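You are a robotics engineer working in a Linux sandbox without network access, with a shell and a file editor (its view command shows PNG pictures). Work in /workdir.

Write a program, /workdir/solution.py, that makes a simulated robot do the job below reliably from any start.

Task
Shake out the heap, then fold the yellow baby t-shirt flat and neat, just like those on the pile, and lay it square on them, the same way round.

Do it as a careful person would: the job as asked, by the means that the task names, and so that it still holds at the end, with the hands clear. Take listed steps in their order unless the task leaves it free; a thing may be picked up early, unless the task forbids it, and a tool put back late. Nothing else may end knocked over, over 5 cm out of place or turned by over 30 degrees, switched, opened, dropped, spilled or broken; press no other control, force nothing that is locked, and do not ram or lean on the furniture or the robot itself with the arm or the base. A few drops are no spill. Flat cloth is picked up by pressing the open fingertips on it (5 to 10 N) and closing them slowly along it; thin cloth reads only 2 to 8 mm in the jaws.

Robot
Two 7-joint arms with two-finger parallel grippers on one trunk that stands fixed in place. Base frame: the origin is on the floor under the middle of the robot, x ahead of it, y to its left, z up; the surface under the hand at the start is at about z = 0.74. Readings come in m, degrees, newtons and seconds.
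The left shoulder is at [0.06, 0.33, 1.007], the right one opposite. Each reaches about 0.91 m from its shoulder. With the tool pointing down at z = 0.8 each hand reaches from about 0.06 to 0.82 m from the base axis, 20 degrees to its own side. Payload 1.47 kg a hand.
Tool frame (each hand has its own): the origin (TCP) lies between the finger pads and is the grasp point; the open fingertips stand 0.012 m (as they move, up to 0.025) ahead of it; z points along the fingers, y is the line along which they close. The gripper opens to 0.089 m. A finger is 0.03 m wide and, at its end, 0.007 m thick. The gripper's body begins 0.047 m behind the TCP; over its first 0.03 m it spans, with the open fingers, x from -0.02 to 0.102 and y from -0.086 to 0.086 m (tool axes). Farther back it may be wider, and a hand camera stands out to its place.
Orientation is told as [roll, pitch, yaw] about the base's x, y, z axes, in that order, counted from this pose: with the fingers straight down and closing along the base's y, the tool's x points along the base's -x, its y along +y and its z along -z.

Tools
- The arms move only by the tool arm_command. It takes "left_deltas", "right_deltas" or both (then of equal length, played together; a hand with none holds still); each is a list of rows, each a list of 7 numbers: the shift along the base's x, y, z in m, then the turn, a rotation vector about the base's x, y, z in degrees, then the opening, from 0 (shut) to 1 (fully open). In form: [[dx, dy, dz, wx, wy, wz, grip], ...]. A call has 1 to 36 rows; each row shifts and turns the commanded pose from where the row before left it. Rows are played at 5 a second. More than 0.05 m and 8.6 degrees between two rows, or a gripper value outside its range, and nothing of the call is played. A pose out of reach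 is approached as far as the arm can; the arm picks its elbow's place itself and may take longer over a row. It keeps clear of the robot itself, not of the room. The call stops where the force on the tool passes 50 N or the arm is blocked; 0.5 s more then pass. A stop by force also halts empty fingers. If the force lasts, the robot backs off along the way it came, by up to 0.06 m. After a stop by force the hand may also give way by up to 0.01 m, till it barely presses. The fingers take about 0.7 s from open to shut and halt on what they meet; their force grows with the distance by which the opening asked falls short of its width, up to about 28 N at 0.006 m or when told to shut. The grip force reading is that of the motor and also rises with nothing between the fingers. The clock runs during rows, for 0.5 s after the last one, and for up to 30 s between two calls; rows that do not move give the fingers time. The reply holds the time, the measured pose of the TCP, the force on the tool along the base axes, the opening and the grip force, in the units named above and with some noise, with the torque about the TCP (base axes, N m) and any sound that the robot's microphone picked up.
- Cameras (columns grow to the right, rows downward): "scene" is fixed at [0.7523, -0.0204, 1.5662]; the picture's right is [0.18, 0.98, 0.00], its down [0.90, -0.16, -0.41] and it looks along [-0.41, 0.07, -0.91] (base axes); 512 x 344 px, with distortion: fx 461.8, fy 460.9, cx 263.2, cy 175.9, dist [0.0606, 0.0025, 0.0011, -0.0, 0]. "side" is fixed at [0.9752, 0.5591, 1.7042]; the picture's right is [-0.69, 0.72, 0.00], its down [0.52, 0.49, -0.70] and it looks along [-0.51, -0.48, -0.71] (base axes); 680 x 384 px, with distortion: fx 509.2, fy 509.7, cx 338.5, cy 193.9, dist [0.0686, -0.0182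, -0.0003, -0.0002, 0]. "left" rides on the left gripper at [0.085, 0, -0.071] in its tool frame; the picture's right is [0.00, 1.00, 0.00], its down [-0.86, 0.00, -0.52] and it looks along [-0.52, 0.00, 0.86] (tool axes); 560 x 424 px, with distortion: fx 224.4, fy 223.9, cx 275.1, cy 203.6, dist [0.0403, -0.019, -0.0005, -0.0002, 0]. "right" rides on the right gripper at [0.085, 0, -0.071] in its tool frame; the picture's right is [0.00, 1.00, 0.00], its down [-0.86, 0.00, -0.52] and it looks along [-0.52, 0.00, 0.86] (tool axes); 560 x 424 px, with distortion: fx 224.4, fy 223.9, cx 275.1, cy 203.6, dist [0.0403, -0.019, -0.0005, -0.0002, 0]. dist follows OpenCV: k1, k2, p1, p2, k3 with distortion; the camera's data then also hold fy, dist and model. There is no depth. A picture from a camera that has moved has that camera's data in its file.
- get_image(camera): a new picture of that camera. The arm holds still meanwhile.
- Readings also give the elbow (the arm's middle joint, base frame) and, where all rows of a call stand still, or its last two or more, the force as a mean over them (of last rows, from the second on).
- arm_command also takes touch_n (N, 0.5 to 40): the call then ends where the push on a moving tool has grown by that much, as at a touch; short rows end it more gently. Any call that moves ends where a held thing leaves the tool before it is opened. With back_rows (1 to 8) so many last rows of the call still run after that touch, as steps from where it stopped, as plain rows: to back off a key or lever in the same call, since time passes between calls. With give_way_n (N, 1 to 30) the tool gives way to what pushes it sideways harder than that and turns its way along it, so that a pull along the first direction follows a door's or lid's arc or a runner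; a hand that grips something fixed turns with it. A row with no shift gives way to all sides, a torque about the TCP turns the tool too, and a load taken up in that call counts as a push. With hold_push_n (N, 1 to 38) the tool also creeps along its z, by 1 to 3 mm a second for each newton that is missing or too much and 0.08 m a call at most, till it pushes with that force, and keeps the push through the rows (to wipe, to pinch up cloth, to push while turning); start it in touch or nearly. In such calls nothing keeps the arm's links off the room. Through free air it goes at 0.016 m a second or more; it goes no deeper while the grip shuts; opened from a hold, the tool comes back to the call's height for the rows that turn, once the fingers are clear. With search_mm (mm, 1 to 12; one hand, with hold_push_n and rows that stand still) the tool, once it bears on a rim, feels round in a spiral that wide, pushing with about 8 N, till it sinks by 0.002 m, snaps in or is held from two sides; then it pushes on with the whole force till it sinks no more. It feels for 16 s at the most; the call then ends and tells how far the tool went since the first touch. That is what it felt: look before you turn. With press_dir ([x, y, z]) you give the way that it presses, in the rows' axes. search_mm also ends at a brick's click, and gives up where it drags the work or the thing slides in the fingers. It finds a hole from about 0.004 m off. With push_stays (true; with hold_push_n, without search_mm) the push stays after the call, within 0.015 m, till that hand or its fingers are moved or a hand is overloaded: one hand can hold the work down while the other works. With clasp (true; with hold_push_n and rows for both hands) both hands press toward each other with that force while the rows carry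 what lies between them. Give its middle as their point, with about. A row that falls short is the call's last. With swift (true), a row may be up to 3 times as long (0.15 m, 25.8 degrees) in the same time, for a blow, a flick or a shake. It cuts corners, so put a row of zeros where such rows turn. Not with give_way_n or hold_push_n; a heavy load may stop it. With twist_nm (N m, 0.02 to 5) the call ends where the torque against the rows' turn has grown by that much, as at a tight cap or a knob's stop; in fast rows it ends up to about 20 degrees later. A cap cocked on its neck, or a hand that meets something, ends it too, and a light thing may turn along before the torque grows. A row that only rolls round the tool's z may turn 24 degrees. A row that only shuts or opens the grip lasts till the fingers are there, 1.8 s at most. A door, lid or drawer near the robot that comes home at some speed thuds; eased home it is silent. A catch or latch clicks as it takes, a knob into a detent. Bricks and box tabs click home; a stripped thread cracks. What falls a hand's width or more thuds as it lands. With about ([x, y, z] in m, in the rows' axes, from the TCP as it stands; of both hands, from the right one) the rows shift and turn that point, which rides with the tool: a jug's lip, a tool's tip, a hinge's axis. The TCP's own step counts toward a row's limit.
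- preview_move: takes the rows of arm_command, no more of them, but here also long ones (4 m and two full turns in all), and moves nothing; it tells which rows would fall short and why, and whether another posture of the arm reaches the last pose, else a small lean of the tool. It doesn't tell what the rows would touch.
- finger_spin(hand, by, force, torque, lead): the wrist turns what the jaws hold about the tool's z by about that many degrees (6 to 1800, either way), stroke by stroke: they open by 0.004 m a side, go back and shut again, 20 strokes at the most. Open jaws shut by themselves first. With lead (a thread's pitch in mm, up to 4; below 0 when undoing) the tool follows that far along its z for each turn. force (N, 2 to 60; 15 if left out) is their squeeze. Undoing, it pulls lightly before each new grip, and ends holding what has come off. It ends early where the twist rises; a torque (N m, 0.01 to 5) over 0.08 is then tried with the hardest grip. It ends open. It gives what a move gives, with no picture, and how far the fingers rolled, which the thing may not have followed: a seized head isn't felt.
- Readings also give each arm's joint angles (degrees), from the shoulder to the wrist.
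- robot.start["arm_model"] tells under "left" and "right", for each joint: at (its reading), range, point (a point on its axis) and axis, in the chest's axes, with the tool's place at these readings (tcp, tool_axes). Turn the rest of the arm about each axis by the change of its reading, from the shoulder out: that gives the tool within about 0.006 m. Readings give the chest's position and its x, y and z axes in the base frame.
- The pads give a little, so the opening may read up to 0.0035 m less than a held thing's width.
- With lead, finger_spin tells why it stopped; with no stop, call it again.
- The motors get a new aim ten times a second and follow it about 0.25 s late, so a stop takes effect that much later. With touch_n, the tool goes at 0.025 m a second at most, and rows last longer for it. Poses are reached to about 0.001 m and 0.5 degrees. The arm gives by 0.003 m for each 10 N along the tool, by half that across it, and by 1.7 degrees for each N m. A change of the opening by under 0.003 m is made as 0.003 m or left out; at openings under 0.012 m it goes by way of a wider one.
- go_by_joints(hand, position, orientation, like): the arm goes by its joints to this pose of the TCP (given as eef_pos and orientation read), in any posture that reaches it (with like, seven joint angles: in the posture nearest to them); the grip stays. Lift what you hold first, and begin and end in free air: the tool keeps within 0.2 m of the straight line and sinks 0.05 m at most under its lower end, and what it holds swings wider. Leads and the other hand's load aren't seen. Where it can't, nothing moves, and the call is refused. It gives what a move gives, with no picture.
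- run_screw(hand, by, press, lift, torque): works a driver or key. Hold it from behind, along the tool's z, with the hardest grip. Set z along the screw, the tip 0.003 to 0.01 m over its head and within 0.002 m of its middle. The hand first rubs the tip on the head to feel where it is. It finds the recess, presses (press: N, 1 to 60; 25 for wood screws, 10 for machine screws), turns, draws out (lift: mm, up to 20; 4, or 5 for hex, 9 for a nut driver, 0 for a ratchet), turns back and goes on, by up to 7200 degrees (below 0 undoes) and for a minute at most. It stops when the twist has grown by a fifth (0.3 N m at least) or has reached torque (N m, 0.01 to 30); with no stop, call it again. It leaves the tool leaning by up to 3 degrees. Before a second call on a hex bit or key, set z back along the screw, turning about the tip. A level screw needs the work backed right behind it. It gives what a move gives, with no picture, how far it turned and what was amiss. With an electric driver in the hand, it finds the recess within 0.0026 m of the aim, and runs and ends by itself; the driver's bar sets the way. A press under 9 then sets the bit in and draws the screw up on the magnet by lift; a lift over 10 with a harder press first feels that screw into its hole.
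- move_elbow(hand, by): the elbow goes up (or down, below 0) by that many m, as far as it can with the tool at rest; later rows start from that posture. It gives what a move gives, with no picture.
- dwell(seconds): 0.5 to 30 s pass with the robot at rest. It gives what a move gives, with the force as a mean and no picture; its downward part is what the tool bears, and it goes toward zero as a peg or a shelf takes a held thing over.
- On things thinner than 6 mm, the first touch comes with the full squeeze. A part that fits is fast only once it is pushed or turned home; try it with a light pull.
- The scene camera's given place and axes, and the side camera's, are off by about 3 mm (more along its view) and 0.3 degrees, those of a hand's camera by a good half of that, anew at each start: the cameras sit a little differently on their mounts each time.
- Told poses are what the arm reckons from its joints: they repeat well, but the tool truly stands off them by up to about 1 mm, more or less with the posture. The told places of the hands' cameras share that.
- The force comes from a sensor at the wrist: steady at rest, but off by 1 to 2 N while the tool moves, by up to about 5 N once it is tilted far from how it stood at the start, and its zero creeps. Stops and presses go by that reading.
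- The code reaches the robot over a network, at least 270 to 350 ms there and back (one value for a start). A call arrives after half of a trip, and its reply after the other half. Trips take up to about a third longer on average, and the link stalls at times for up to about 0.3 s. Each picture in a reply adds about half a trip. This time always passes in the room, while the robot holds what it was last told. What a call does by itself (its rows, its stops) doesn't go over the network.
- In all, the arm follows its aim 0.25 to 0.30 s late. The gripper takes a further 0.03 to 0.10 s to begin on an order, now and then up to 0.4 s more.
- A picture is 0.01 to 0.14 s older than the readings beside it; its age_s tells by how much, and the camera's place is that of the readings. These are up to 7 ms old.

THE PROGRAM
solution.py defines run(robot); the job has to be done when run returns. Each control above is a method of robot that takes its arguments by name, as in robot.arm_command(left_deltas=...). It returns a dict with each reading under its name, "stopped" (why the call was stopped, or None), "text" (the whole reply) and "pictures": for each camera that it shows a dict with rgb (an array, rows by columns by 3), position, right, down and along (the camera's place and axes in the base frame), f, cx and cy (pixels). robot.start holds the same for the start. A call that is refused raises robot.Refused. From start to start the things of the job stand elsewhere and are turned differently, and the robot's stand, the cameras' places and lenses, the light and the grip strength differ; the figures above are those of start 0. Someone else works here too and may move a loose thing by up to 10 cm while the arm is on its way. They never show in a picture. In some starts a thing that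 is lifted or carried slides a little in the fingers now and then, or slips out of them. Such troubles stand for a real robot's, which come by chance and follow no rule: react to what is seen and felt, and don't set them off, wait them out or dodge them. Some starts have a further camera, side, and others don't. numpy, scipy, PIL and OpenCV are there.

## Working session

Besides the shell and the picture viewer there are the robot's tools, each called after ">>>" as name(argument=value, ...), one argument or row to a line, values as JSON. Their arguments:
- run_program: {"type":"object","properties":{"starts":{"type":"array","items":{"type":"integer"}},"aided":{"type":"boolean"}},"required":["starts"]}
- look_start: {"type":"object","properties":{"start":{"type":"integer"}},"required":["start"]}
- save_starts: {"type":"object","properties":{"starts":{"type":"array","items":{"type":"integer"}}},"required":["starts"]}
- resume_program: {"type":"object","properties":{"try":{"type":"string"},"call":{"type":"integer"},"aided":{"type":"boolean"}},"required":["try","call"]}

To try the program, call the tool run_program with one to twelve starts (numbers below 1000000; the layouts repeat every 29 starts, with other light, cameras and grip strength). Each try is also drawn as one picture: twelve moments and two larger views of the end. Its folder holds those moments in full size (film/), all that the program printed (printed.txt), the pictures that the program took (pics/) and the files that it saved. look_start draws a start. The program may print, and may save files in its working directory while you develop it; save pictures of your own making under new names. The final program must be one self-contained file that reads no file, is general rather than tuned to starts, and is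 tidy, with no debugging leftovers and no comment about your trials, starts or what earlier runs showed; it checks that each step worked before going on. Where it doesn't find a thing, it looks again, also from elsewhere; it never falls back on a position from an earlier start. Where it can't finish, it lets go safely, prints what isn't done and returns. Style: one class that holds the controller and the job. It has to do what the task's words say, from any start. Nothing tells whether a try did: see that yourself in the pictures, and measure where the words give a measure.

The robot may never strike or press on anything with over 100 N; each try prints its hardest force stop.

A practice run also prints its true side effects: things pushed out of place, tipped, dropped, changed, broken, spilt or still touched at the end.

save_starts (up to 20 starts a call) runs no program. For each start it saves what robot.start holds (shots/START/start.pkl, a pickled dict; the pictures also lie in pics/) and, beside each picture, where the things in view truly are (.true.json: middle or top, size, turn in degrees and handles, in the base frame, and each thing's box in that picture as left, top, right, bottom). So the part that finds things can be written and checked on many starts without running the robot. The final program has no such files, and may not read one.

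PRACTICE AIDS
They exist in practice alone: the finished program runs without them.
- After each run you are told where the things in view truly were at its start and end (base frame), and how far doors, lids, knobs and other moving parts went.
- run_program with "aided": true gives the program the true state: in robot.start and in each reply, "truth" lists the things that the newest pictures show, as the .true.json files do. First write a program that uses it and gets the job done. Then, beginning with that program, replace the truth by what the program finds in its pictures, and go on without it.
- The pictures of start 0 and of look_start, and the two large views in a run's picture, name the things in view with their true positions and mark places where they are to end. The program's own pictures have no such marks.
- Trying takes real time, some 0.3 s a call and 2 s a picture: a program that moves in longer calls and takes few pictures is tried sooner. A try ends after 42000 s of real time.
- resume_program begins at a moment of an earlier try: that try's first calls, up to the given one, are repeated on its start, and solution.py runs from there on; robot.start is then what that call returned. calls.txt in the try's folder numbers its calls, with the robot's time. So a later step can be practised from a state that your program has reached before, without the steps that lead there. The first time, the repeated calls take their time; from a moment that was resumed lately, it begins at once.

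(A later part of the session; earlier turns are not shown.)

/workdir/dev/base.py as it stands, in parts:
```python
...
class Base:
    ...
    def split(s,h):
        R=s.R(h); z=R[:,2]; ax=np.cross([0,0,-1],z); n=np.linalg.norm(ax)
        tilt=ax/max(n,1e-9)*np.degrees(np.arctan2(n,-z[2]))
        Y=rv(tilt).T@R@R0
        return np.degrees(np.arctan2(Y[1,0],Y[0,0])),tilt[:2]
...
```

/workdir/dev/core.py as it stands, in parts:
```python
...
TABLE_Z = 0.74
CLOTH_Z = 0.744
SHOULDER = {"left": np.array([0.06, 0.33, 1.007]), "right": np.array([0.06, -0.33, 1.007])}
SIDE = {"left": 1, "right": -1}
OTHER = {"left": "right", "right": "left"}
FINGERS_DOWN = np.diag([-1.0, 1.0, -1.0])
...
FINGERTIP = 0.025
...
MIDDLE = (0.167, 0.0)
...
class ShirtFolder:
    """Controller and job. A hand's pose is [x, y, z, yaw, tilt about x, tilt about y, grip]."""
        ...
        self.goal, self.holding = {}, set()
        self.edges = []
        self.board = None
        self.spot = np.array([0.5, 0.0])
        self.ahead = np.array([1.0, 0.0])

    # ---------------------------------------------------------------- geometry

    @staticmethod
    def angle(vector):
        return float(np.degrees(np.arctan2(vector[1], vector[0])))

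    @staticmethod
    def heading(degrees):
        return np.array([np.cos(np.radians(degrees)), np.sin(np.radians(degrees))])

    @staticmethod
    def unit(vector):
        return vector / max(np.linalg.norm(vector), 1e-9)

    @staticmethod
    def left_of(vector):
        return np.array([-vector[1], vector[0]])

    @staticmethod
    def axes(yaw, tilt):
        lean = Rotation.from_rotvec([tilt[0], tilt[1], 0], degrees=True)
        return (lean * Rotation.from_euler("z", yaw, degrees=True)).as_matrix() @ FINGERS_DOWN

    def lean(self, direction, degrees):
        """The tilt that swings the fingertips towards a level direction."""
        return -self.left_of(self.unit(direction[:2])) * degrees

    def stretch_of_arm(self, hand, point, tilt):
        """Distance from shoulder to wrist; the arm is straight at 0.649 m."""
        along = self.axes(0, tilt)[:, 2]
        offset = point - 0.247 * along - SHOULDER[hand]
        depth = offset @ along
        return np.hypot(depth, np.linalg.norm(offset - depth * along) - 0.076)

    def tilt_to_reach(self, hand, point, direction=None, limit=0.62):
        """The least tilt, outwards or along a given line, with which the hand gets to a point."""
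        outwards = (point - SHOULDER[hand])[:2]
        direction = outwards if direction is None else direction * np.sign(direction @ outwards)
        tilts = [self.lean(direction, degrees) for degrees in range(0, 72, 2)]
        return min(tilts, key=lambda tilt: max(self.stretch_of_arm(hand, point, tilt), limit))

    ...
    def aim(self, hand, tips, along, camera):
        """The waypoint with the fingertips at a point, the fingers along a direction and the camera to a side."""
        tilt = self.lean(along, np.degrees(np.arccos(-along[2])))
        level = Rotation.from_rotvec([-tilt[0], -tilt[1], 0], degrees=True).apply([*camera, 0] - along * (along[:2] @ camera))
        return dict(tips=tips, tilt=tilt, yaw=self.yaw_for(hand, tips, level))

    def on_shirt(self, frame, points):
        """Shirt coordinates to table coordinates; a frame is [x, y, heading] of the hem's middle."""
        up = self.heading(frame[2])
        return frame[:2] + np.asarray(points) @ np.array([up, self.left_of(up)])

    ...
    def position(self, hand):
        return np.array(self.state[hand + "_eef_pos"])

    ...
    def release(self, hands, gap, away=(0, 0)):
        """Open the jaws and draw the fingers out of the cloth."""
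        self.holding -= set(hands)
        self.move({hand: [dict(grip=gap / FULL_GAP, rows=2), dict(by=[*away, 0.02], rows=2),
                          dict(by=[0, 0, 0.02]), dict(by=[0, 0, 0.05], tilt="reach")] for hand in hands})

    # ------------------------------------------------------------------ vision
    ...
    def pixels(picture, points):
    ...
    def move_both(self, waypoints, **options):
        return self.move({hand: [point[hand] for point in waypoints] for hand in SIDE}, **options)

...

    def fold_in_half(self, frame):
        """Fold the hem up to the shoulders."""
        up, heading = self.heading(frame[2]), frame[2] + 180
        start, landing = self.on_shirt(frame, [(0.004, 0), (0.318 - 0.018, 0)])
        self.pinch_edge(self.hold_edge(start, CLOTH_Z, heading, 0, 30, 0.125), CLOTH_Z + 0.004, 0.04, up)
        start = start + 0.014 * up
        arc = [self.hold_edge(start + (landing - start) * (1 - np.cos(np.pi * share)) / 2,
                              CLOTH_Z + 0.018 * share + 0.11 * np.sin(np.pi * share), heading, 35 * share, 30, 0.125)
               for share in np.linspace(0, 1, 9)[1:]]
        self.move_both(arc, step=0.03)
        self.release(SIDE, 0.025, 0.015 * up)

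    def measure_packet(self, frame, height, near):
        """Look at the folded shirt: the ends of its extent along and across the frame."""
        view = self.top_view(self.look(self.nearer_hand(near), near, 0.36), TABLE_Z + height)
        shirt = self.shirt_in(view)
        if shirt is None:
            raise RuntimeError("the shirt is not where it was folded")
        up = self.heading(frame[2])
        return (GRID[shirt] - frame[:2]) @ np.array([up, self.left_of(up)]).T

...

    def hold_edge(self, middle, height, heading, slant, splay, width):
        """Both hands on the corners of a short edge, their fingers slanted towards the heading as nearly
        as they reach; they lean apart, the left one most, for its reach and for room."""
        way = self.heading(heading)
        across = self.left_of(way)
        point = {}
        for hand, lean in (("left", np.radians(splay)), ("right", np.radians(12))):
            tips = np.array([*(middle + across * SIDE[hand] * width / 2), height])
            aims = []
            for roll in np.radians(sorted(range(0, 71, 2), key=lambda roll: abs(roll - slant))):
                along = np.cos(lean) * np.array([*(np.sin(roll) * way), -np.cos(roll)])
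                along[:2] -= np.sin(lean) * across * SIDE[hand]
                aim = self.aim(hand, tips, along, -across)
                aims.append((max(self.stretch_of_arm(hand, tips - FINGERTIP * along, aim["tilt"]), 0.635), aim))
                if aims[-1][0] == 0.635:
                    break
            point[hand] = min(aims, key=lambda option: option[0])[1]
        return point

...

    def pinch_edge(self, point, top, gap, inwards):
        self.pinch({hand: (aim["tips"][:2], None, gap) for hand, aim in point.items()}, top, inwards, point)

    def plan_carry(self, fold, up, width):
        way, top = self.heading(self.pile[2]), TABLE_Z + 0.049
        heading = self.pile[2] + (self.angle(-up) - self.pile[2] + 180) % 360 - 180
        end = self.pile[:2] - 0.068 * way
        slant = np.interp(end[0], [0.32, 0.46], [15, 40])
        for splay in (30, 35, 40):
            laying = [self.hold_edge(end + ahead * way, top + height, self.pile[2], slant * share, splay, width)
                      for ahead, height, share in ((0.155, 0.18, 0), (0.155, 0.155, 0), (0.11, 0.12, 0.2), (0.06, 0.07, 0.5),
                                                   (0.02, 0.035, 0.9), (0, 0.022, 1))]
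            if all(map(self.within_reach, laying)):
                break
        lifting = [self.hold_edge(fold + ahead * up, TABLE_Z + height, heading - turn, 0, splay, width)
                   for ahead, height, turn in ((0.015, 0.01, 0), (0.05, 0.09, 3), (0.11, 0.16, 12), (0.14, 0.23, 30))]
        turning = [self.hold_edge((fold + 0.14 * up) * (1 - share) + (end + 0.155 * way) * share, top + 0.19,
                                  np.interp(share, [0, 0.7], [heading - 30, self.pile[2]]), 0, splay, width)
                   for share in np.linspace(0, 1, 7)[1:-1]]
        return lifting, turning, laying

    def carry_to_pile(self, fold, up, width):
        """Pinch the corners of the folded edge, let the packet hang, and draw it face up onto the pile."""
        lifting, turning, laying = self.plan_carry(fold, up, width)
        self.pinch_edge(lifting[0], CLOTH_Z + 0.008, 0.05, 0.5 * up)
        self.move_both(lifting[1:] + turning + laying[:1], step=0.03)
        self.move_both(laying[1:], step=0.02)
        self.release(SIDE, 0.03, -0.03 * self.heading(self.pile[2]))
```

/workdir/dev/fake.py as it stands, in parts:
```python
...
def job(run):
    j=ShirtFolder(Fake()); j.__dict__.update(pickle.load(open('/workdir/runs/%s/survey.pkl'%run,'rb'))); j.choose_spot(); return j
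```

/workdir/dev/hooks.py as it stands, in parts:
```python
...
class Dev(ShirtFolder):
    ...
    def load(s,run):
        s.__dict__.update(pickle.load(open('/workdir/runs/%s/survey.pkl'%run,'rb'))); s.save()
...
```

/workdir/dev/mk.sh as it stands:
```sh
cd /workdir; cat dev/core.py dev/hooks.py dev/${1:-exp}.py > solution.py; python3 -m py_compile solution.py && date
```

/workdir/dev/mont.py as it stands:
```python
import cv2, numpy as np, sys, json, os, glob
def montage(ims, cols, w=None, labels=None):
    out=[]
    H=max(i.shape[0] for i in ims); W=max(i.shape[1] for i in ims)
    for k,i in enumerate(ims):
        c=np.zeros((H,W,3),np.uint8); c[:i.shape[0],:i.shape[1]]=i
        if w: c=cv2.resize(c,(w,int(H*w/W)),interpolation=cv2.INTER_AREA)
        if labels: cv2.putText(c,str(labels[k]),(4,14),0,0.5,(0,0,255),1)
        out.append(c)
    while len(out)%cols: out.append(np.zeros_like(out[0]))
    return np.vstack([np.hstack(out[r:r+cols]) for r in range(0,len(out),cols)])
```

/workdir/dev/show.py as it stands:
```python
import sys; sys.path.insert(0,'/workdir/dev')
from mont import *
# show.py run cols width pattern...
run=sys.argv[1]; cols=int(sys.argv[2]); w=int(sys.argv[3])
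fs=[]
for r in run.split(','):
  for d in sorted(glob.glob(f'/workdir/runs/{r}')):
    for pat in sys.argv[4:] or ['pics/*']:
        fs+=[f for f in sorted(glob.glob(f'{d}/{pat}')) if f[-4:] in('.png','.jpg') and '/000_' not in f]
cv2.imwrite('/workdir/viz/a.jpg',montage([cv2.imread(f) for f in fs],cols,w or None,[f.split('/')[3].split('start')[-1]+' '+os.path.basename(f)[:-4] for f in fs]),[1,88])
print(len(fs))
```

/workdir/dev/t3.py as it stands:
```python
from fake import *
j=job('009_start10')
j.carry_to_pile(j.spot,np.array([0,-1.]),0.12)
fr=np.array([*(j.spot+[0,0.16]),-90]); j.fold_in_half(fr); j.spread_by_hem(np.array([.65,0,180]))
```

```bash
cd /workdir; grep -h '^P\|Err' runs/017_start9/log.txt | head -3;  grep -h '^P' runs/017_start9/log.txt | python3 -c "
import sys,re
for l in sys.stdin:
    t=l.split(); m=re.search(r'rows? (\d+)',l); print(*t[1:6], round(0.22-0.01*int(m.group(1)),2) if m else '-', 'arm' if 'other arm' in l else '', end=' | ' if t[4]!='55' else '\n')"
```

```text
P 0.14 1 -12 0 0.029 left hand would fall short: row 16, 17, 18 (row 16: the arm would meet the other arm; short by 0.005 m and 0.0 degrees; no clear posture reaches the l
P 0.14 1 -12 15 0.029 every row is in reach
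P 0.14 1 -12 30 0.029 every row is in reach
0.14 1 -12 0 0.029 0.06 arm | 0.14 1 -12 15 0.029 -  | 0.14 1 -12 30 0.029 -  | 0.14 1 -12 45 0.029 -  | 0.14 1 -12 55 0.029 - 
0.14 1 0 0 0.001 0.12 arm | 0.14 1 0 15 0.001 0.05 arm | 0.14 1 0 30 0.001 -  | 0.14 1 0 45 0.001 -  | 0.14 1 0 55 0.001 - 
0.14 1 15 0 0.002 0.17 arm | 0.14 1 15 15 0.002 0.1 arm | 0.14 1 15 30 0.002 0.04 arm | 0.14 1 15 45 0.002 -  | 0.14 1 15 55 0.002 - 
0.14 -1 -12 0 0.006 0.1 arm | 0.14 -1 -12 15 0.006 -  | 0.14 -1 -12 30 0.006 -  | 0.14 -1 -12 45 0.006 -  | 0.14 -1 -12 55 0.006 - 
0.14 -1 0 0 0.001 0.12 arm | 0.14 -1 0 15 0.001 0.05 arm | 0.14 -1 0 30 0.001 -  | 0.14 -1 0 45 0.001 -  | 0.14 -1 0 55 0.001 - 
0.14 -1 15 0 0.001 0.17 arm | 0.14 -1 15 15 0.001 0.11 arm | 0.14 -1 15 30 0.001 0.04 arm | 0.14 -1 15 45 0.001 -  | 0.14 -1 15 55 0.001 - 
-0.1 1 -12 0 0.001 0.09 arm | -0.1 1 -12 15 0.001 -  | -0.1 1 -12 30 0.001 -  | -0.1 1 -12 45 0.001 -  | -0.1 1 -12 55 0.001 - 
-0.1 1 0 0 0.001 0.15 arm | -0.1 1 0 15 0.001 0.08 arm | -0.1 1 0 30 0.001 -  | -0.1 1 0 45 0.001 -  | -0.1 1 0 55 0.001 - 
-0.1 1 15 0 0.001 0.2 arm | -0.1 1 15 15 0.001 0.14 arm | -0.1 1 15 30 0.001 0.08 arm | -0.1 1 15 45 0.001 -  | -0.1 1 15 55 0.001 - 
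-0.1 -1 -12 0 0.001 0.09 arm | -0.1 -1 -12 15 0.001 -  | -0.1 -1 -12 30 0.001 -  | -0.1 -1 -12 45 0.001 -  | -0.1 -1 -12 55 0.001 - 
-0.1 -1 0 0 0.001 0.15 arm | -0.1 -1 0 15 0.001 0.08 arm | -0.1 -1 0 30 0.001 -  | -0.1 -1 0 45 0.001 -  | -0.1 -1 0 55 0.001 - 
-0.1 -1 15 0 0.002 0.2 arm | -0.1 -1 15 15 0.002 0.15 arm | -0.1 -1 15 30 0.002 0.08 arm | -0.1 -1 15 45 0.002 -  | -0.1 -1 15 55 0.002 - 
```

```bash
cd /workdir/dev; cat > t8.py <<'E'
from fake import *
import json,glob
j=job('009_start9')
def need(hand,p,inw,z=0.744):
    # least lean (fingertips towards inw) with which p is reached
    for d in range(-10,66,5):
        t=j.lean(inw,d); a=j.axes(0,t)[:,2]
        if j.stretch_of_arm(hand,np.array([*p,z])-0.025*a+[0,0,0.02],t)<0.642: return d
    return 99
for n in range(29):
    T=[]
    for f in glob.glob('/workdir/shots/%d/pics/*.true.json'%n):
        t=json.load(open(f)); T+=t if isinstance(t,list) else t.get('things',[])
    b=[t for t in T if 'board' in t['name']][0]; y=[t for t in T if t['name'].startswith('yellow')][0]
    a=np.radians(b['yaw']+90); left=b['centre'][1]+0.11*(abs(np.cos(a))+abs(np.sin(a)))
    spot=np.array([0.55,left+0.22]); out=[]
    for h in (-92,-75):
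        f=np.array([*(spot-j.heading(h)*MIDDLE[0]),h]); v=j.left_of(j.heading(h))
        out.append((need('right',j.on_shirt(f,(0,.062)),v),need('left',j.on_shirt(f,(.3,-.062)),v),'|',need('right',j.on_shirt(f,(0,-.062)),v),need('left',j.on_shirt(f,(.3,.062)),v)))
    print(n,np.round(b['centre'][:2],2),round(b['yaw']+90),np.round(y['centre'][:2],2),spot.round(2),*out)
E
python3 t8.py
```

```text
0 [ 0.56 -0.27] 2 [0.56 0.08] [0.55 0.06] (25, -10, '|', 0, -5) (15, -10, '|', -10, -5)
1 [ 0.42 -0.29] 17 [0.43 0.09] [0.55 0.07] (30, -10, '|', 0, -10) (15, -10, '|', -10, -5)
2 [ 0.47 -0.31] -32 [0.56 0.06] [0.55 0.06] (25, -10, '|', 0, -5) (15, -10, '|', -10, -5)
3 [ 0.47 -0.29] 25 [0.46 0.08] [0.55 0.08] (35, -10, '|', 5, -10) (20, -10, '|', -10, -5)
4 [ 0.48 -0.33] 29 [0.45 0.06] [0.55 0.04] (20, -10, '|', -5, -5) (10, -10, '|', -10, 0)
5 [ 0.51 -0.43] 2 [0.56 0.02] [ 0.55 -0.1 ] (-5, -5, '|', -10, 25) (-10, 10, '|', -10, 45)
6 [ 0.48 -0.41] -11 [0.48 0.02] [ 0.55 -0.06] (0, -10, '|', -10, 15) (-5, 0, '|', -10, 25)
7 [ 0.5  -0.35] -27 [0.57 0.02] [0.55 0.02] (15, -10, '|', -10, 0) (5, -10, '|', -10, 5)
8 [ 0.51 -0.37] -27 [0.46 0.05] [ 0.55 -0.  ] (10, -10, '|', -10, 5) (0, -10, '|', -10, 10)
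9 [ 0.56 -0.34] 32 [0.56 0.06] [0.55 0.03] (15, -10, '|', -10, 0) (5, -10, '|', -10, 0)
10 [ 0.62 -0.36] -18 [0.57 0.05] [0.55 0.  ] (10, -10, '|', -10, 5) (5, -10, '|', -10, 10)
11 [ 0.53 -0.13] 4 [0.53 0.3 ] [0.55 0.21] (99, -10, '|', 99, -10) (99, -10, '|', 25, -10)
12 [ 0.49 -0.47] -8 [ 0.51 -0.09] [ 0.55 -0.13] (-10, 5, '|', -10, 35) (-10, 35, '|', -10, 99)
13 [ 0.54 -0.33] 6 [0.59 0.01] [0.55 0.01] (15, -10, '|', -10, 0) (5, -10, '|', -10, 5)
14 [ 0.55 -0.32] 9 [0.56 0.09] [0.55 0.02] (15, -10, '|', -10, 0) (5, -10, '|', -10, 5)
15 [ 0.56 -0.27] -10 [0.56 0.09] [0.55 0.08] (30, -10, '|', 5, -10) (15, -10, '|', -10, -5)
16 [ 0.42 -0.38] -12 [0.52 0.03] [ 0.55 -0.03] (5, -10, '|', -10, 10) (-5, -10, '|', -10, 15)
17 [ 0.52 -0.43] 11 [0.53 0.03] [ 0.55 -0.08] (-5, -5, '|', -10, 20) (-10, 5, '|', -10, 35)
18 [ 0.58 -0.38] 9 [0.58 0.04] [ 0.55 -0.04] (5, -10, '|', -10, 10) (-5, -10, '|', -10, 15)
19 [ 0.56 -0.23] 7 [0.57 0.1 ] [0.55 0.11] (50, -10, '|', 15, -10) (25, -10, '|', 0, -10)
20 [ 0.44 -0.3 ] 0 [0.48 0.09] [0.55 0.03] (20, -10, '|', -10, 0) (10, -10, '|', -10, 0)
21 [ 0.54 -0.41] 3 [0.55 0.  ] [ 0.55 -0.07] (0, -10, '|', -10, 15) (-10, 0, '|', -10, 30)
22 [ 0.39 -0.25] 30 [0.41 0.22] [0.55 0.12] (60, -10, '|', 20, -10) (30, -10, '|', 0, -10)Traceback (most recent call last):
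  File "/workdir/dev/t8.py", line 14, in <module>
    b=[t for t in T if 'board' in t['name']][0]; y=[t for t in T if t['name'].startswith('yellow')][0]
      ~~~~~~~~~~~~~~~~~~~~~~~~~~~~~~~~~~~~~~^^^
IndexError: list index out of range
```

```bash
cd /workdir; python3 - <<'E'
s=open('dev/core.py').read()
a=s.index('    def stretch_of_arm(self'); b=s.index('    def tilt_to_reach(self')
s=s[:a]+'''    @staticmethod
    def stretch(hand, tips, along):
        """Distance from shoulder to wrist with the fingers along given directions; the arm is straight at 0.649 m."""
        offset = tips - 0.272 * along - SHOULDER[hand]
        depth = (offset * along).sum(axis=-1)
        return np.hypot(depth, np.linalg.norm(offset - depth[..., None] * along, axis=-1) - 0.076)

    def stretch_of_arm(self, hand, point, tilt):
        along = self.axes(0, tilt)[:, 2]
        return self.stretch(hand, point + FINGERTIP * along, along)

'''+s[b:]
a=s.index('    def fold_in_half(self'); b=s.index('    def measure_packet(self')
s=s[:a]+'''    def fold_in_half(self, frame):
        """Fold the hem up to the shoulders."""
        up, heading = self.heading(frame[2]), frame[2] + 180
        hem, start, landing = self.on_shirt(frame, [(0.004, 0), (0.018, 0), (0.318 - 0.018, 0)])
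        plans = []
        for near in SIDE:
            plan = [self.hold_edge(hem, CLOTH_Z + 0.02, heading, 0, 0.125, near, strictness=5)]
            for share in np.linspace(0, 1, 9)[1:]:
                plan.append(self.hold_edge(start + (landing - start) * (1 - np.cos(np.pi * share)) / 2,
                                           CLOTH_Z + 0.018 * share + 0.11 * np.sin(np.pi * share), heading, 35 * share, 0.125, near))
            plans.append((plan[0][1] + plan[-1][1], [point for point, _ in plan]))
        first, *arc = min(plans, key=lambda plan: plan[0])[1]
        self.pinch_edge(first, CLOTH_Z + 0.004, 0.04, up)
        self.move_both(arc, step=0.03)
        self.release(SIDE, 0.025, 0.015 * up)

'''+s[b:]
a=s.index('    def hold_edge(self'); b=s.index('    def pinch_edge(self')
s=s[:a]+'''    def hold_edge(self, middle, height, heading, slant, width, near="left", strictness=1):
        """A waypoint with the hands on the corners of a short edge, and how awkward it is. The fingers slant
        towards the heading as nearly as reach allows; the near hand leans away to leave room for the other."""
        way = self.heading(heading)
        across = self.left_of(way)
        lean, roll = np.meshgrid(np.arange(-12, 58, 3), np.arange(-60, 71, 2), indexing="ij")
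        forwards, sideways = np.cos(np.radians(lean)) * np.sin(np.radians(roll)), np.sin(np.radians(lean))
        along = np.dstack([forwards[..., None] * way - sideways[..., None] * across, -np.sqrt(1 - forwards ** 2 - sideways ** 2)])
        tips, cost = {}, {}
        for hand, side in ((near, 1), (OTHER[near], -1)):
            tips[hand] = np.array([*(middle + across * side * width / 2), height])
            beyond_reach = (self.stretch(hand, tips[hand], along) - 0.635).clip(0)
            cost[hand] = strictness * (roll - slant) ** 2 + 0.7 * lean ** 2 + 1e6 * beyond_reach
        both = cost[near].min(axis=1)[:, None] + cost[OTHER[near]].min(axis=1) + 1e9 * (lean[:, :1] < lean[:, 0] + 30)
        rows = np.unravel_index(both.argmin(), both.shape)
        return {hand: self.aim(hand, tips[hand], along[row, cost[hand][row].argmin()], -across)
                for hand, row in zip(tips, rows)}, both.min()

'''+s[b:]
a=s.index('    def plan_carry(self')
s=s[:a]+'''    def carry_to_pile(self, fold, up, width):
        """Pinch the corners of the folded edge, let the packet hang, and draw it face up onto the pile."""
        way, top = self.heading(self.pile[2]), TABLE_Z + 0.049
        heading = self.pile[2] + (self.angle(-up) - self.pile[2] + 180) % 360 - 180
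        end = self.pile[:2] - 0.068 * way
        slant = np.interp(end[0], [0.32, 0.46], [15, 40])
        lifting = [(fold + ahead * up, TABLE_Z + height, heading - turn, 0)
                   for ahead, height, turn in ((0.05, 0.09, 3), (0.11, 0.16, 12), (0.14, 0.23, 30))]
        turning = [((fold + 0.14 * up) * (1 - share) + (end + 0.155 * way) * share, top + 0.19,
                    np.interp(share, [0, 0.7], [heading - 30, self.pile[2]]), 0) for share in np.linspace(0, 1, 7)[1:-1]]
        laying = [(end + ahead * way, top + height, self.pile[2], slant * share)
                  for ahead, height, share in ((0.155, 0.18, 0), (0.155, 0.155, 0), (0.11, 0.12, 0.2), (0.06, 0.07, 0.5),
                                               (0.02, 0.035, 0.9), (0, 0.022, 1))]
        grasp, _ = self.hold_edge(fold + 0.012 * up, CLOTH_Z + 0.02, heading, 0, width, strictness=5)
        self.pinch_edge(grasp, CLOTH_Z + 0.008, 0.05, 0.5 * up)
        self.move_both([self.hold_edge(*point, width)[0] for point in lifting + turning + laying[:1]], step=0.03)
        self.move_both([self.hold_edge(*point, width)[0] for point in laying[1:]], step=0.02)
        self.release(SIDE, 0.03, -0.03 * way)
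'''
s=s.replace('''
                          dict(by=[0, 0, 0.02]), dict(by=[0, 0, 0.05], tilt="reach")] for hand in hands})''','''
                          dict(by=[*0.015 * self.unit((SHOULDER[hand] - self.position(hand))[:2]), 0.06], rows=2)]
                   for hand in hands})''')
open('dev/core.py','w').write(s)
E
sh dev/mk.sh; cd dev; python3 t3.py | head -12
```

```text
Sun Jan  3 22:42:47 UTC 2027
l [ 0.484 -0.002  0.849] [   0.   18. -180.] r [ 0.654 -0.005  0.85 ] [  -2.  -12. -180.] 10
l [ 0.506 -0.002  0.782] [   0.   18. -180.] r [ 0.64  -0.003  0.782] [  -2.  -12. -180.] 3
l [ 0.506 -0.011  0.782] [   0.   18. -180.] r [ 0.64  -0.012  0.782] [  -2.  -12. -180.] 8
l [ 0.694 -0.31   0.977] [-70.  10.  47.] r [ 0.673 -0.443  0.994] [-0. -3. 72.] 34
l [ 0.551 -0.267  0.829] [-41.  14.  60.] r [ 0.509 -0.394  0.83 ] [-41.  -9.  80.] 15
l [ 0.513 -0.247  0.909] [-41.  14.  60.] r [ 0.466 -0.382  0.91 ] [-41.  -9.  80.] 6
l [0.447 0.166 0.83 ] [ -0.  42. 180.] r [0.616 0.159 0.846] [ -4.  12. 179.] 8
l [0.494 0.166 0.778] [  0.  42. 180.] r [0.631 0.164 0.778] [ -4.  12. 179.] 3
l [0.494 0.152 0.778] [  0.  42. 180.] r [0.631 0.15  0.778] [ -4.  12. 179.] 8
l [ 0.504 -0.143  0.782] [-33.  15. 170.] r [ 0.642 -0.144  0.782] [ -35.  -10. -173.] 17
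l [ 0.494 -0.147  0.862] [-33.  15. 170.] r [ 0.628 -0.163  0.862] [ -35.  -10. -173.] 6
l [0.636 0.108 0.841] [ -0.   0. -90.] r [ 0.636 -0.108  0.841] [ 0.  0. 90.] 7
```

>>> resume_program(
  try="009_start9",
  call=77,
  aided=true,
)

```text
start 9: the program ran to its end; ended at 288 s after 30 calls; force stops 1, the hardest at 69 N; side effects: none; picture: runs/018_start9/film.png
truly, at the start (base frame, m): yellow baby t-shirt middle [0.559, 0.063, 0.762], its own corners (two of the hem, then the upper outer ends) [[0.536, 0.014, 0.742], [0.501, 0.072, 0.742], [0.527, 0.109, 0.741], [0.632, -0.01, 0.741]], the middle of its top edge [0.55, 0.092, 0.77], 28% lying open; folded baby t-shirt middle [0.553, -0.352, 0.779], turned -57.0 degrees; folded baby t-shirt middle [0.557, -0.341, 0.759], turned -59.0 degrees; display board middle [0.555, -0.345, 0.744], turned -58.0 degrees
truly, at the end (base frame, m): yellow baby t-shirt middle [0.515, -0.082, 0.752], its own corners (two of the hem, then the upper outer ends) [[0.457, -0.139, 0.756], [0.551, -0.167, 0.753], [0.5, -0.096, 0.759], [0.534, -0.095, 0.755]], the middle of its top edge [0.502, -0.176, 0.742], 31% lying open; folded baby t-shirt middle [0.553, -0.352, 0.779], turned -57.0 degrees; folded baby t-shirt middle [0.557, -0.341, 0.759], turned -59.0 degrees; display board middle [0.555, -0.345, 0.744], turned -58.0 degrees
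ERR the arm was stopped: stopped in row 3 (right hand): the force on the tool passed its limit at 69 N (the readings are from after the stop) (hand on the other arm); the commanded pose is now the measured one
```

>>> resume_program(
  try="009_start22",
  call=75,
  aided=true,
)

```text
start 22: the program ran to its end; ended at 316 s after 47 calls; force stops 0; side effects: none; picture: runs/019_start22/film.png
truly, at the start (base frame, m): yellow baby t-shirt middle [0.412, 0.217, 0.771], its own corners (two of the hem, then the upper outer ends) [[0.464, 0.247, 0.742], [0.42, 0.239, 0.742], [0.329, 0.262, 0.744], [0.441, 0.115, 0.741]], the middle of its top edge [0.333, 0.169, 0.75], 25% lying open; folded baby t-shirt middle [0.388, -0.26, 0.779], turned -59.0 degrees; folded baby t-shirt middle [0.392, -0.251, 0.759], turned -62.0 degrees; display board middle [0.39, -0.253, 0.744], turned -60.0 degrees
truly, at the end (base frame, m): yellow baby t-shirt middle [0.371, -0.271, 0.804], its own corners (two of the hem, then the upper outer ends) [[0.4, -0.19, 0.805], [0.447, -0.313, 0.796], [0.409, -0.246, 0.794], [0.395, -0.253, 0.805]], the middle of its top edge [0.447, -0.233, 0.791], 31% lying open; folded baby t-shirt middle [0.388, -0.26, 0.779], turned -59.0 degrees; folded baby t-shirt middle [0.392, -0.251, 0.759], turned -62.0 degrees; display board middle [0.39, -0.253, 0.744], turned -60.0 degrees
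```

```bash
cd /workdir; for r in 018_start9 019_start22; do grep '!\|widths\|edge/pinch/pinch\|Err' runs/$r/log.txt | cut -c1-200; grep pic runs/$r/log.txt | tail -n 7 | sed -n '1p;2p;7p' | cut -c1-220; done; python3 dev/show.py 018_start9,019_start22 4 400 'v*half*' 'v*carry_left*' 'v*end*'
```

```text
    strip u -0.0 0.334 widths [(0.02, -0.08, 0.075), (0.11, -0.081, 0.082), (0.2, -0.078, 0.085), (0.29, -0.079, 0.082)]
[24] pinch_edge/pinch/pinch w275 t271.2 L [0.463, 0.158, 0.779] [0, 27, 174] F[-0.4, -0.7, 0.5] g0.0404 j[-103, -18, 44] R [0.601, 0.142, 0.775] [-6, -3, 175] F[0.2, 0.0, 0.9] g0.0396 j[42, 65, 39]
[25] pinch_edge/pinch/pinch w333 t278.4 L [0.467, 0.142, 0.772] [0, 27, 175] F[-1.4, 0.0, 7.1] g0.0020 j[-106, -21, 46] R [0.599, 0.131, 0.769] [-7, -3, 175] F[-0.2, 0.2, 7.6] g0.0044 j[42, 62, 37]
    ! stops so far: 1, the hardest at 69 N
    ! stopped in row 3 (right hand): the force on the tool passed its limit at 69 N (the readings are from after the stop) (hand on the other arm); the commanded pose is now the measured one
    raise RuntimeError("the arm was stopped: " + self.state["stopped"])
RuntimeError: the arm was stopped: stopped in row 3 (right hand): the force on the tool passed its limit at 69 N (the readings are from after the stop) (hand on the other arm); the commanded pose is n
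[2] pic left {'own_corners': [[0.418, 0.162, 0.742], [0.658, 0.134, 0.747], [0.711, -0.119, 0.749], [0.32, -0.068, 0.747]], 'neck': [0.506, -0.175, 0.742], 'lies_open': 0.93, 'top_z': 0.766}
[4] pic right {'own_corners': [[0.418, 0.162, 0.742], [0.658, 0.134, 0.747], [0.711, -0.119, 0.749], [0.32, -0.068, 0.747]], 'neck': [0.506, -0.175, 0.742], 'lies_open': 0.93, 'top_z': 0.766}
[28] pic right {'own_corners': [[0.458, -0.141, 0.757], [0.555, -0.161, 0.77], [0.499, -0.097, 0.757], [0.534, -0.094, 0.755]], 'neck': [0.503, -0.175, 0.742], 'lies_open': 0.31, 'top_z': 0.784}
    strip u -0.001 0.333 widths [(0.02, -0.084, 0.079), (0.11, -0.091, 0.082), (0.2, -0.093, 0.079), (0.29, -0.096, 0.082)]
[24] pinch_edge/pinch/pinch w279 t262.2 L [0.569, 0.253, 0.777] [0, -12, 173] F[0.2, -0.2, -0.1] g0.0396 j[19, 32, -4] R [0.431, 0.267, 0.779] [0, 18, 173] F[0.3, 0.4, -0.2] g0.0381 j[46, 60, 93]
[25] pinch_edge/pinch/pinch w358 t269.6 L [0.567, 0.238, 0.77] [0, -12, 173] F[0.2, 0.3, 6.3] g0.0029 j[20, 33, -2] R [0.434, 0.254, 0.77] [0, 18, 173] F[-1.0, -0.1, 7.5] g0.0029 j[44, 58, 95]
    packet u 0.163 0.333 widths [(0.18, -0.095, 0.077), (0.22, -0.095, 0.081), (0.26, -0.096, 0.082), (0.29, -0.098, 0.082)]
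[34] pinch_edge/pinch/pinch w479 t291.3 L [0.395, 0.1, 0.783] [0, 18, 173] F[-0.1, 0.1, -0.4] g0.0499 j[45, 5, 67] R [0.547, 0.082, 0.78] [0, -12, 173] F[-0.1, 0.8, -0.1] g0.0495 j[25, 54, 49]
[35] pinch_edge/pinch/pinch w526 t294.4 L [0.399, 0.089, 0.772] [0, 18, 173] F[-0.4, 0.9, 5.6] g0.0073 j[46, 9, 71] R [0.544, 0.074, 0.772] [0, -12, 173] F[-0.4, 0.3, 7.0] g0.0068 j[24, 53, 48]
[32] pic left {'own_corners': [[0.42, -0.052, 0.75], [0.501, -0.065, 0.749], [0.461, 0.011, 0.761], [0.464, 0.015, 0.751]], 'neck': [0.462, -0.064, 0.742], 'lies_open': 0.31, 'top_z': 0.774}
[37] pic left {'own_corners': [[0.422, -0.188, 0.838], [0.469, -0.279, 0.837], [0.454, -0.217, 0.864], [0.463, -0.214, 0.88]], 'neck': [0.462, -0.222, 0.803], 'lies_open': 0.11, 'top_z': 0.986}
[46] pic right {'own_corners': [[0.4, -0.19, 0.805], [0.447, -0.313, 0.796], [0.409, -0.246, 0.794], [0.395, -0.253, 0.805]], 'neck': [0.447, -0.233, 0.791], 'lies_open': 0.31, 'top_z': 0.83}
6
```

View /workdir/viz/a.jpg

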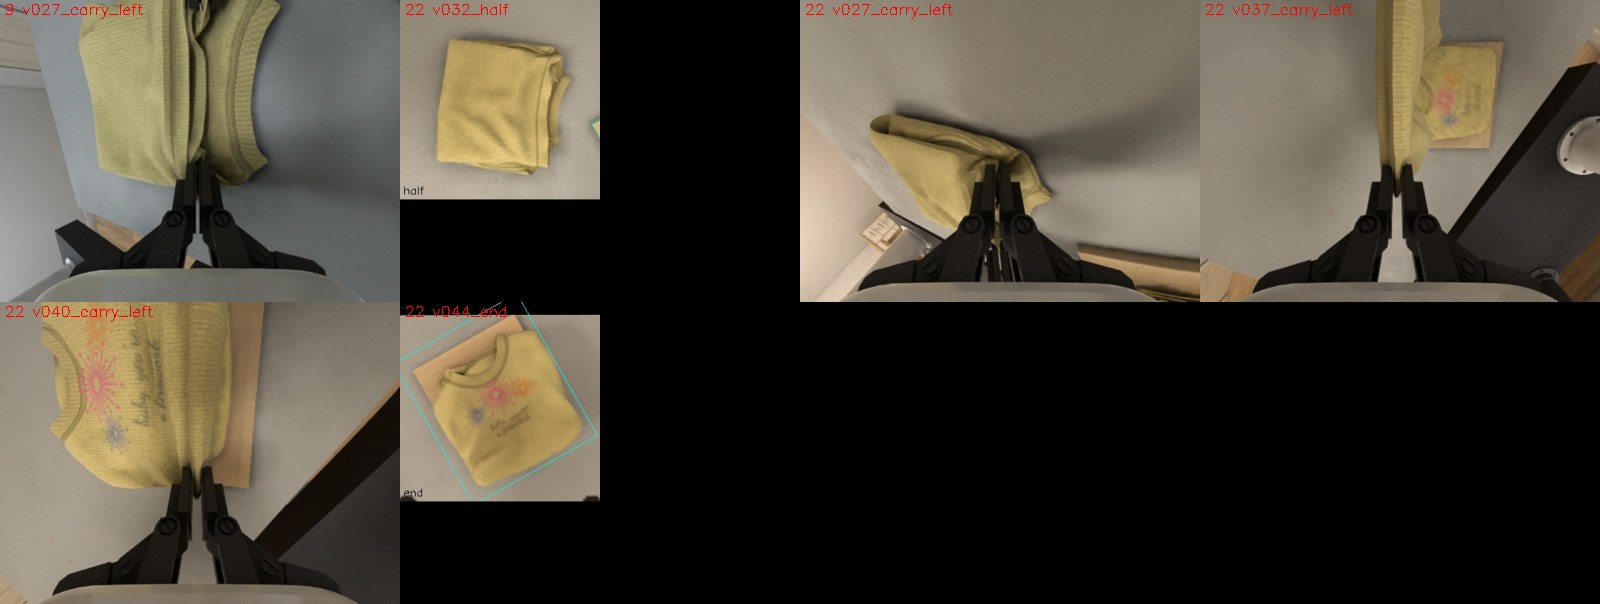

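```bash
cd /workdir; grep '^\[2[6-9]\|^\[30' runs/018_start9/log.txt | cut -c1-250; grep '^\[26\|^\[29\|^\[3[0169]\|^\[42' runs/019_start22/log.txt | cut -c1-250; ls runs/018_start9/film runs/018_start9/pics | head -40; python3 - <<'E'
import cv2,glob,numpy as np
a=cv2.imread('/workdir/runs/018_start9/film.png'); print(a.shape)
b=cv2.imread('/workdir/runs/019_start22/film.png')
cv2.imwrite('/workdir/viz/a.jpg',np.vstack([a[-int(a.shape[0]*0.42):],b[-int(b.shape[0]*0.42):]]),[1,88])
E
```

```text
[26] fold_in_half w369 t282.5 L [0.437, -0.149, 0.78] [-35, 15, 164] F[0.3, -0.2, 0.3] g0.0020 j[-96, -60, 52] R [0.574, -0.166, 0.776] [-34, -10, -179] F[0.2, 0.3, 0.5] g0.0036 j[5, 34, -22]
[27] pic left {'own_corners': [[0.458, -0.141, 0.757], [0.555, -0.161, 0.77], [0.499, -0.097, 0.757], [0.534, -0.094, 0.755]], 'neck': [0.503, -0.175, 0.742], 'lies_open': 0.31, 'top_z': 0.784}
[28] pic right {'own_corners': [[0.458, -0.141, 0.757], [0.555, -0.161, 0.77], [0.499, -0.097, 0.757], [0.534, -0.094, 0.755]], 'neck': [0.503, -0.175, 0.742], 'lies_open': 0.31, 'top_z': 0.784}
[29] back/fold_in_half/release w395 t286.2 L [0.425, -0.151, 0.86] [-35, 15, 164] F[0.2, -0.3, 0.4] g0.0248 j[-93, -53, 50] R [0.557, -0.185, 0.856] [-34, -10, -179] F[0.3, 0.0, 0.3] g0.0248 j[4, 23, -18]
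[30] look/look/travel w397 t287.6 L [0.425, -0.152, 0.884] [-35, 18, 164] F[-0.6, -1.0, 0.3] g0.0248 j[-90, -50, 51] R [0.496, -0.127, 0.944] [-16, 2, -179] F[0.3, -0.3, 0.0] g0.0680 j[17, -1, 6]
[26] fold_in_half w399 t273.7 L [0.528, -0.052, 0.78] [-26, -8, 177] F[-0.1, 0.2, 0.2] g0.0029 j[49, 62, 40] R [0.393, -0.041, 0.777] [-35, 17, 161] F[-0.3, 0.2, 0.0] g0.0029 j[28, 20, 58]
[29] back/fold_in_half/release w445 t277.4 L [0.515, -0.058, 0.859] [-26, -8, 177] F[0.0, -0.1, -0.1] g0.0249 j[50, 56, 40] R [0.379, -0.065, 0.856] [-35, 17, 161] F[-0.6, 0.1, -0.4] g0.0249 j[16, -3, 83]
[30] look/look/travel w452 t280.9 L [0.408, 0.02, 1.01] [0, 14, -180] F[0.0, -0.1, -0.3] g0.0884 j[55, -9, 53] R [0.38, -0.388, 1.02] [0, 0, 135] F[-0.4, 0.7, -0.2] g0.0249 j[-117, -40, 170]
[31] look/look/travel/change_posture w461 t285.4 L [0.407, 0.02, 1.01] [0, 14, -180] F[-0.1, 0.0, -0.3] g0.0884 j[55, -9, 53] R [0.38, -0.387, 1.02] [0, 0, 135] F[-0.1, 0.6, 0.2] g0.0249 j[-9, -30, 35]
[36] carry_to_pile w603 t299.9 L [0.422, -0.148, 0.99] [0, 18, 119] F[0.3, -0.4, -0.5] g0.0064 j[59, 12, -12] R [0.497, -0.282, 0.988] [0, -12, 120] F[-0.6, 0.7, -0.7] g0.0064 j[-4, -2, 57]
[39] carry_to_pile w681 t304.8 L [0.284, -0.228, 0.834] [-17, 17, 114] F[0.0, -0.2, 0.1] g0.0064 j[88, 27, 29] R [0.358, -0.36, 0.835] [-16, -12, 123] F[0.0, 1.0, 0.2] g0.0064 j[-7, -21, 21]
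[42] back/carry_to_pile/release w735 t308.6 L [0.252, -0.229, 0.914] [-17, 18, 114] F[-0.1, -0.2, -0.1] g0.0297 j[91, 18, 29] R [0.317, -0.373, 0.915] [-16, -12, 123] F[-0.1, 0.4, -0.9] g0.0297 j[-18, -42, 27]
runs/018_start9/film:
00_205s.png
01_218s.png
02_218s.png
03_229s.png
04_229s.png
05_246s.png
06_246s.png
07_262s.png
08_262s.png
09_278s.png
10_278s.png
11_288s.png

runs/018_start9/pics:
103_right.json
103_right.png
105_left.json
105_left.png
107_right.json
107_right.png
109_right.json
109_right.png
118_right.json
118_right.png
129_right.json
129_right.png
135_left.json
135_left.png
136_right.json
136_right.png
(1000, 1280, 3)
```

View /workdir/viz/a.jpg

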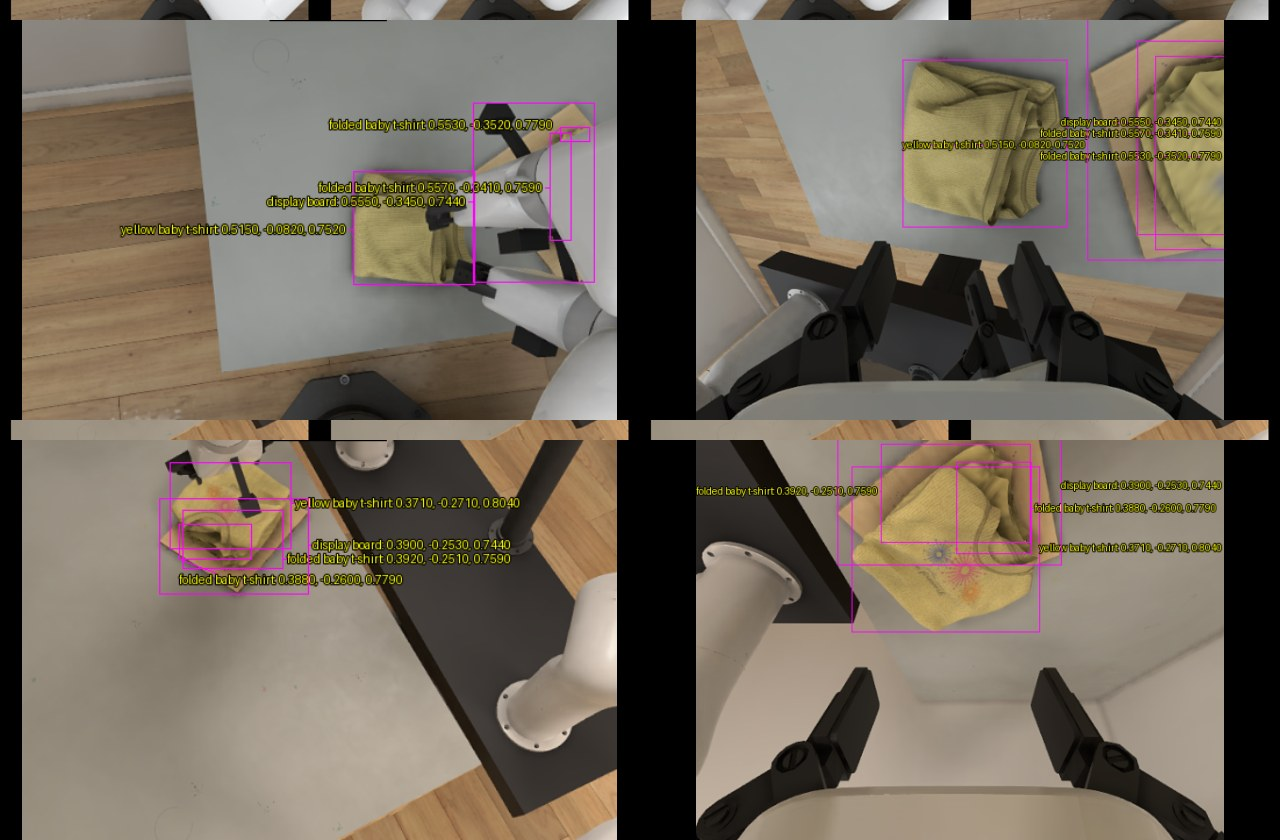

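```bash
cd /workdir/dev; cat > t9.py <<'E'
from fake import *
BALLS=np.array([(0,0,0.01,0.02),(0,0.04,-0.045,0.035),(0,-0.04,-0.045,0.035),(0,0,-0.09,0.055),(0.085,0,-0.078,0.03),(-0.045,0,-0.11,0.03),(0,0,-0.16,0.055),(0,0,-0.24,0.065)])
ims=[]
for n in range(40):
    s=pickle.load(open('/workdir/shots/%d/start.pkl'%n,'rb'))
    if 'side' not in s['pictures']: continue
    p=s['pictures']['side']
    for h in SIDE:
        c=np.array(s[h+'_eef_pos']); pts=c+BALLS[:,:3]@FINGERS_DOWN.T
        u,v=ShirtFolder.pixels(p,pts); d=(pts-p['position'])@p['along']; r=p['f']*BALLS[:,3]/d
        if v.min()<20 or u.min()<50 or u.max()>p['rgb'].shape[1]-50: continue
        view=ShirtFolder.unit(c-p['position'])
        k=4; im=cv2.resize(p['rgb'][:,:,::-1],None,fx=k,fy=k,interpolation=cv2.INTER_CUBIC)
        for a,b,q in zip(u,v,r): cv2.circle(im,(int(a*k),int(b*k)),int(q*k),(0,0,255),1)
        w=int(r[-1]*k*3.4); M=np.float32([[200/w,0,200-u.mean()*k*200/w],[0,200/w,200-v.mean()*k*200/w]])
        ims.append((abs(view[1]),cv2.warpAffine(im,M,(400,400))))
ims.sort(key=lambda t:-t[0]); print(len(ims),[round(i[0],2) for i in ims])
cv2.imwrite('/workdir/viz/a.jpg',np.hstack([i[1] for i in ims[:2]+ims[-1:]]))
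E
python3 t9.py
```

```text
24 [np.float64(0.84), np.float64(0.78), np.float64(0.75), np.float64(0.73), np.float64(0.72), np.float64(0.7), np.float64(0.66), np.float64(0.65), np.float64(0.63), np.float64(0.61), np.float64(0.56), np.float64(0.52), np.float64(0.52), np.float64(0.48), np.float64(0.47), np.float64(0.47), np.float64(0.46), np.float64(0.42), np.float64(0.39), np.float64(0.36), np.float64(0.34), np.float64(0.34), np.float64(0.33), np.float64(0.19)]
```

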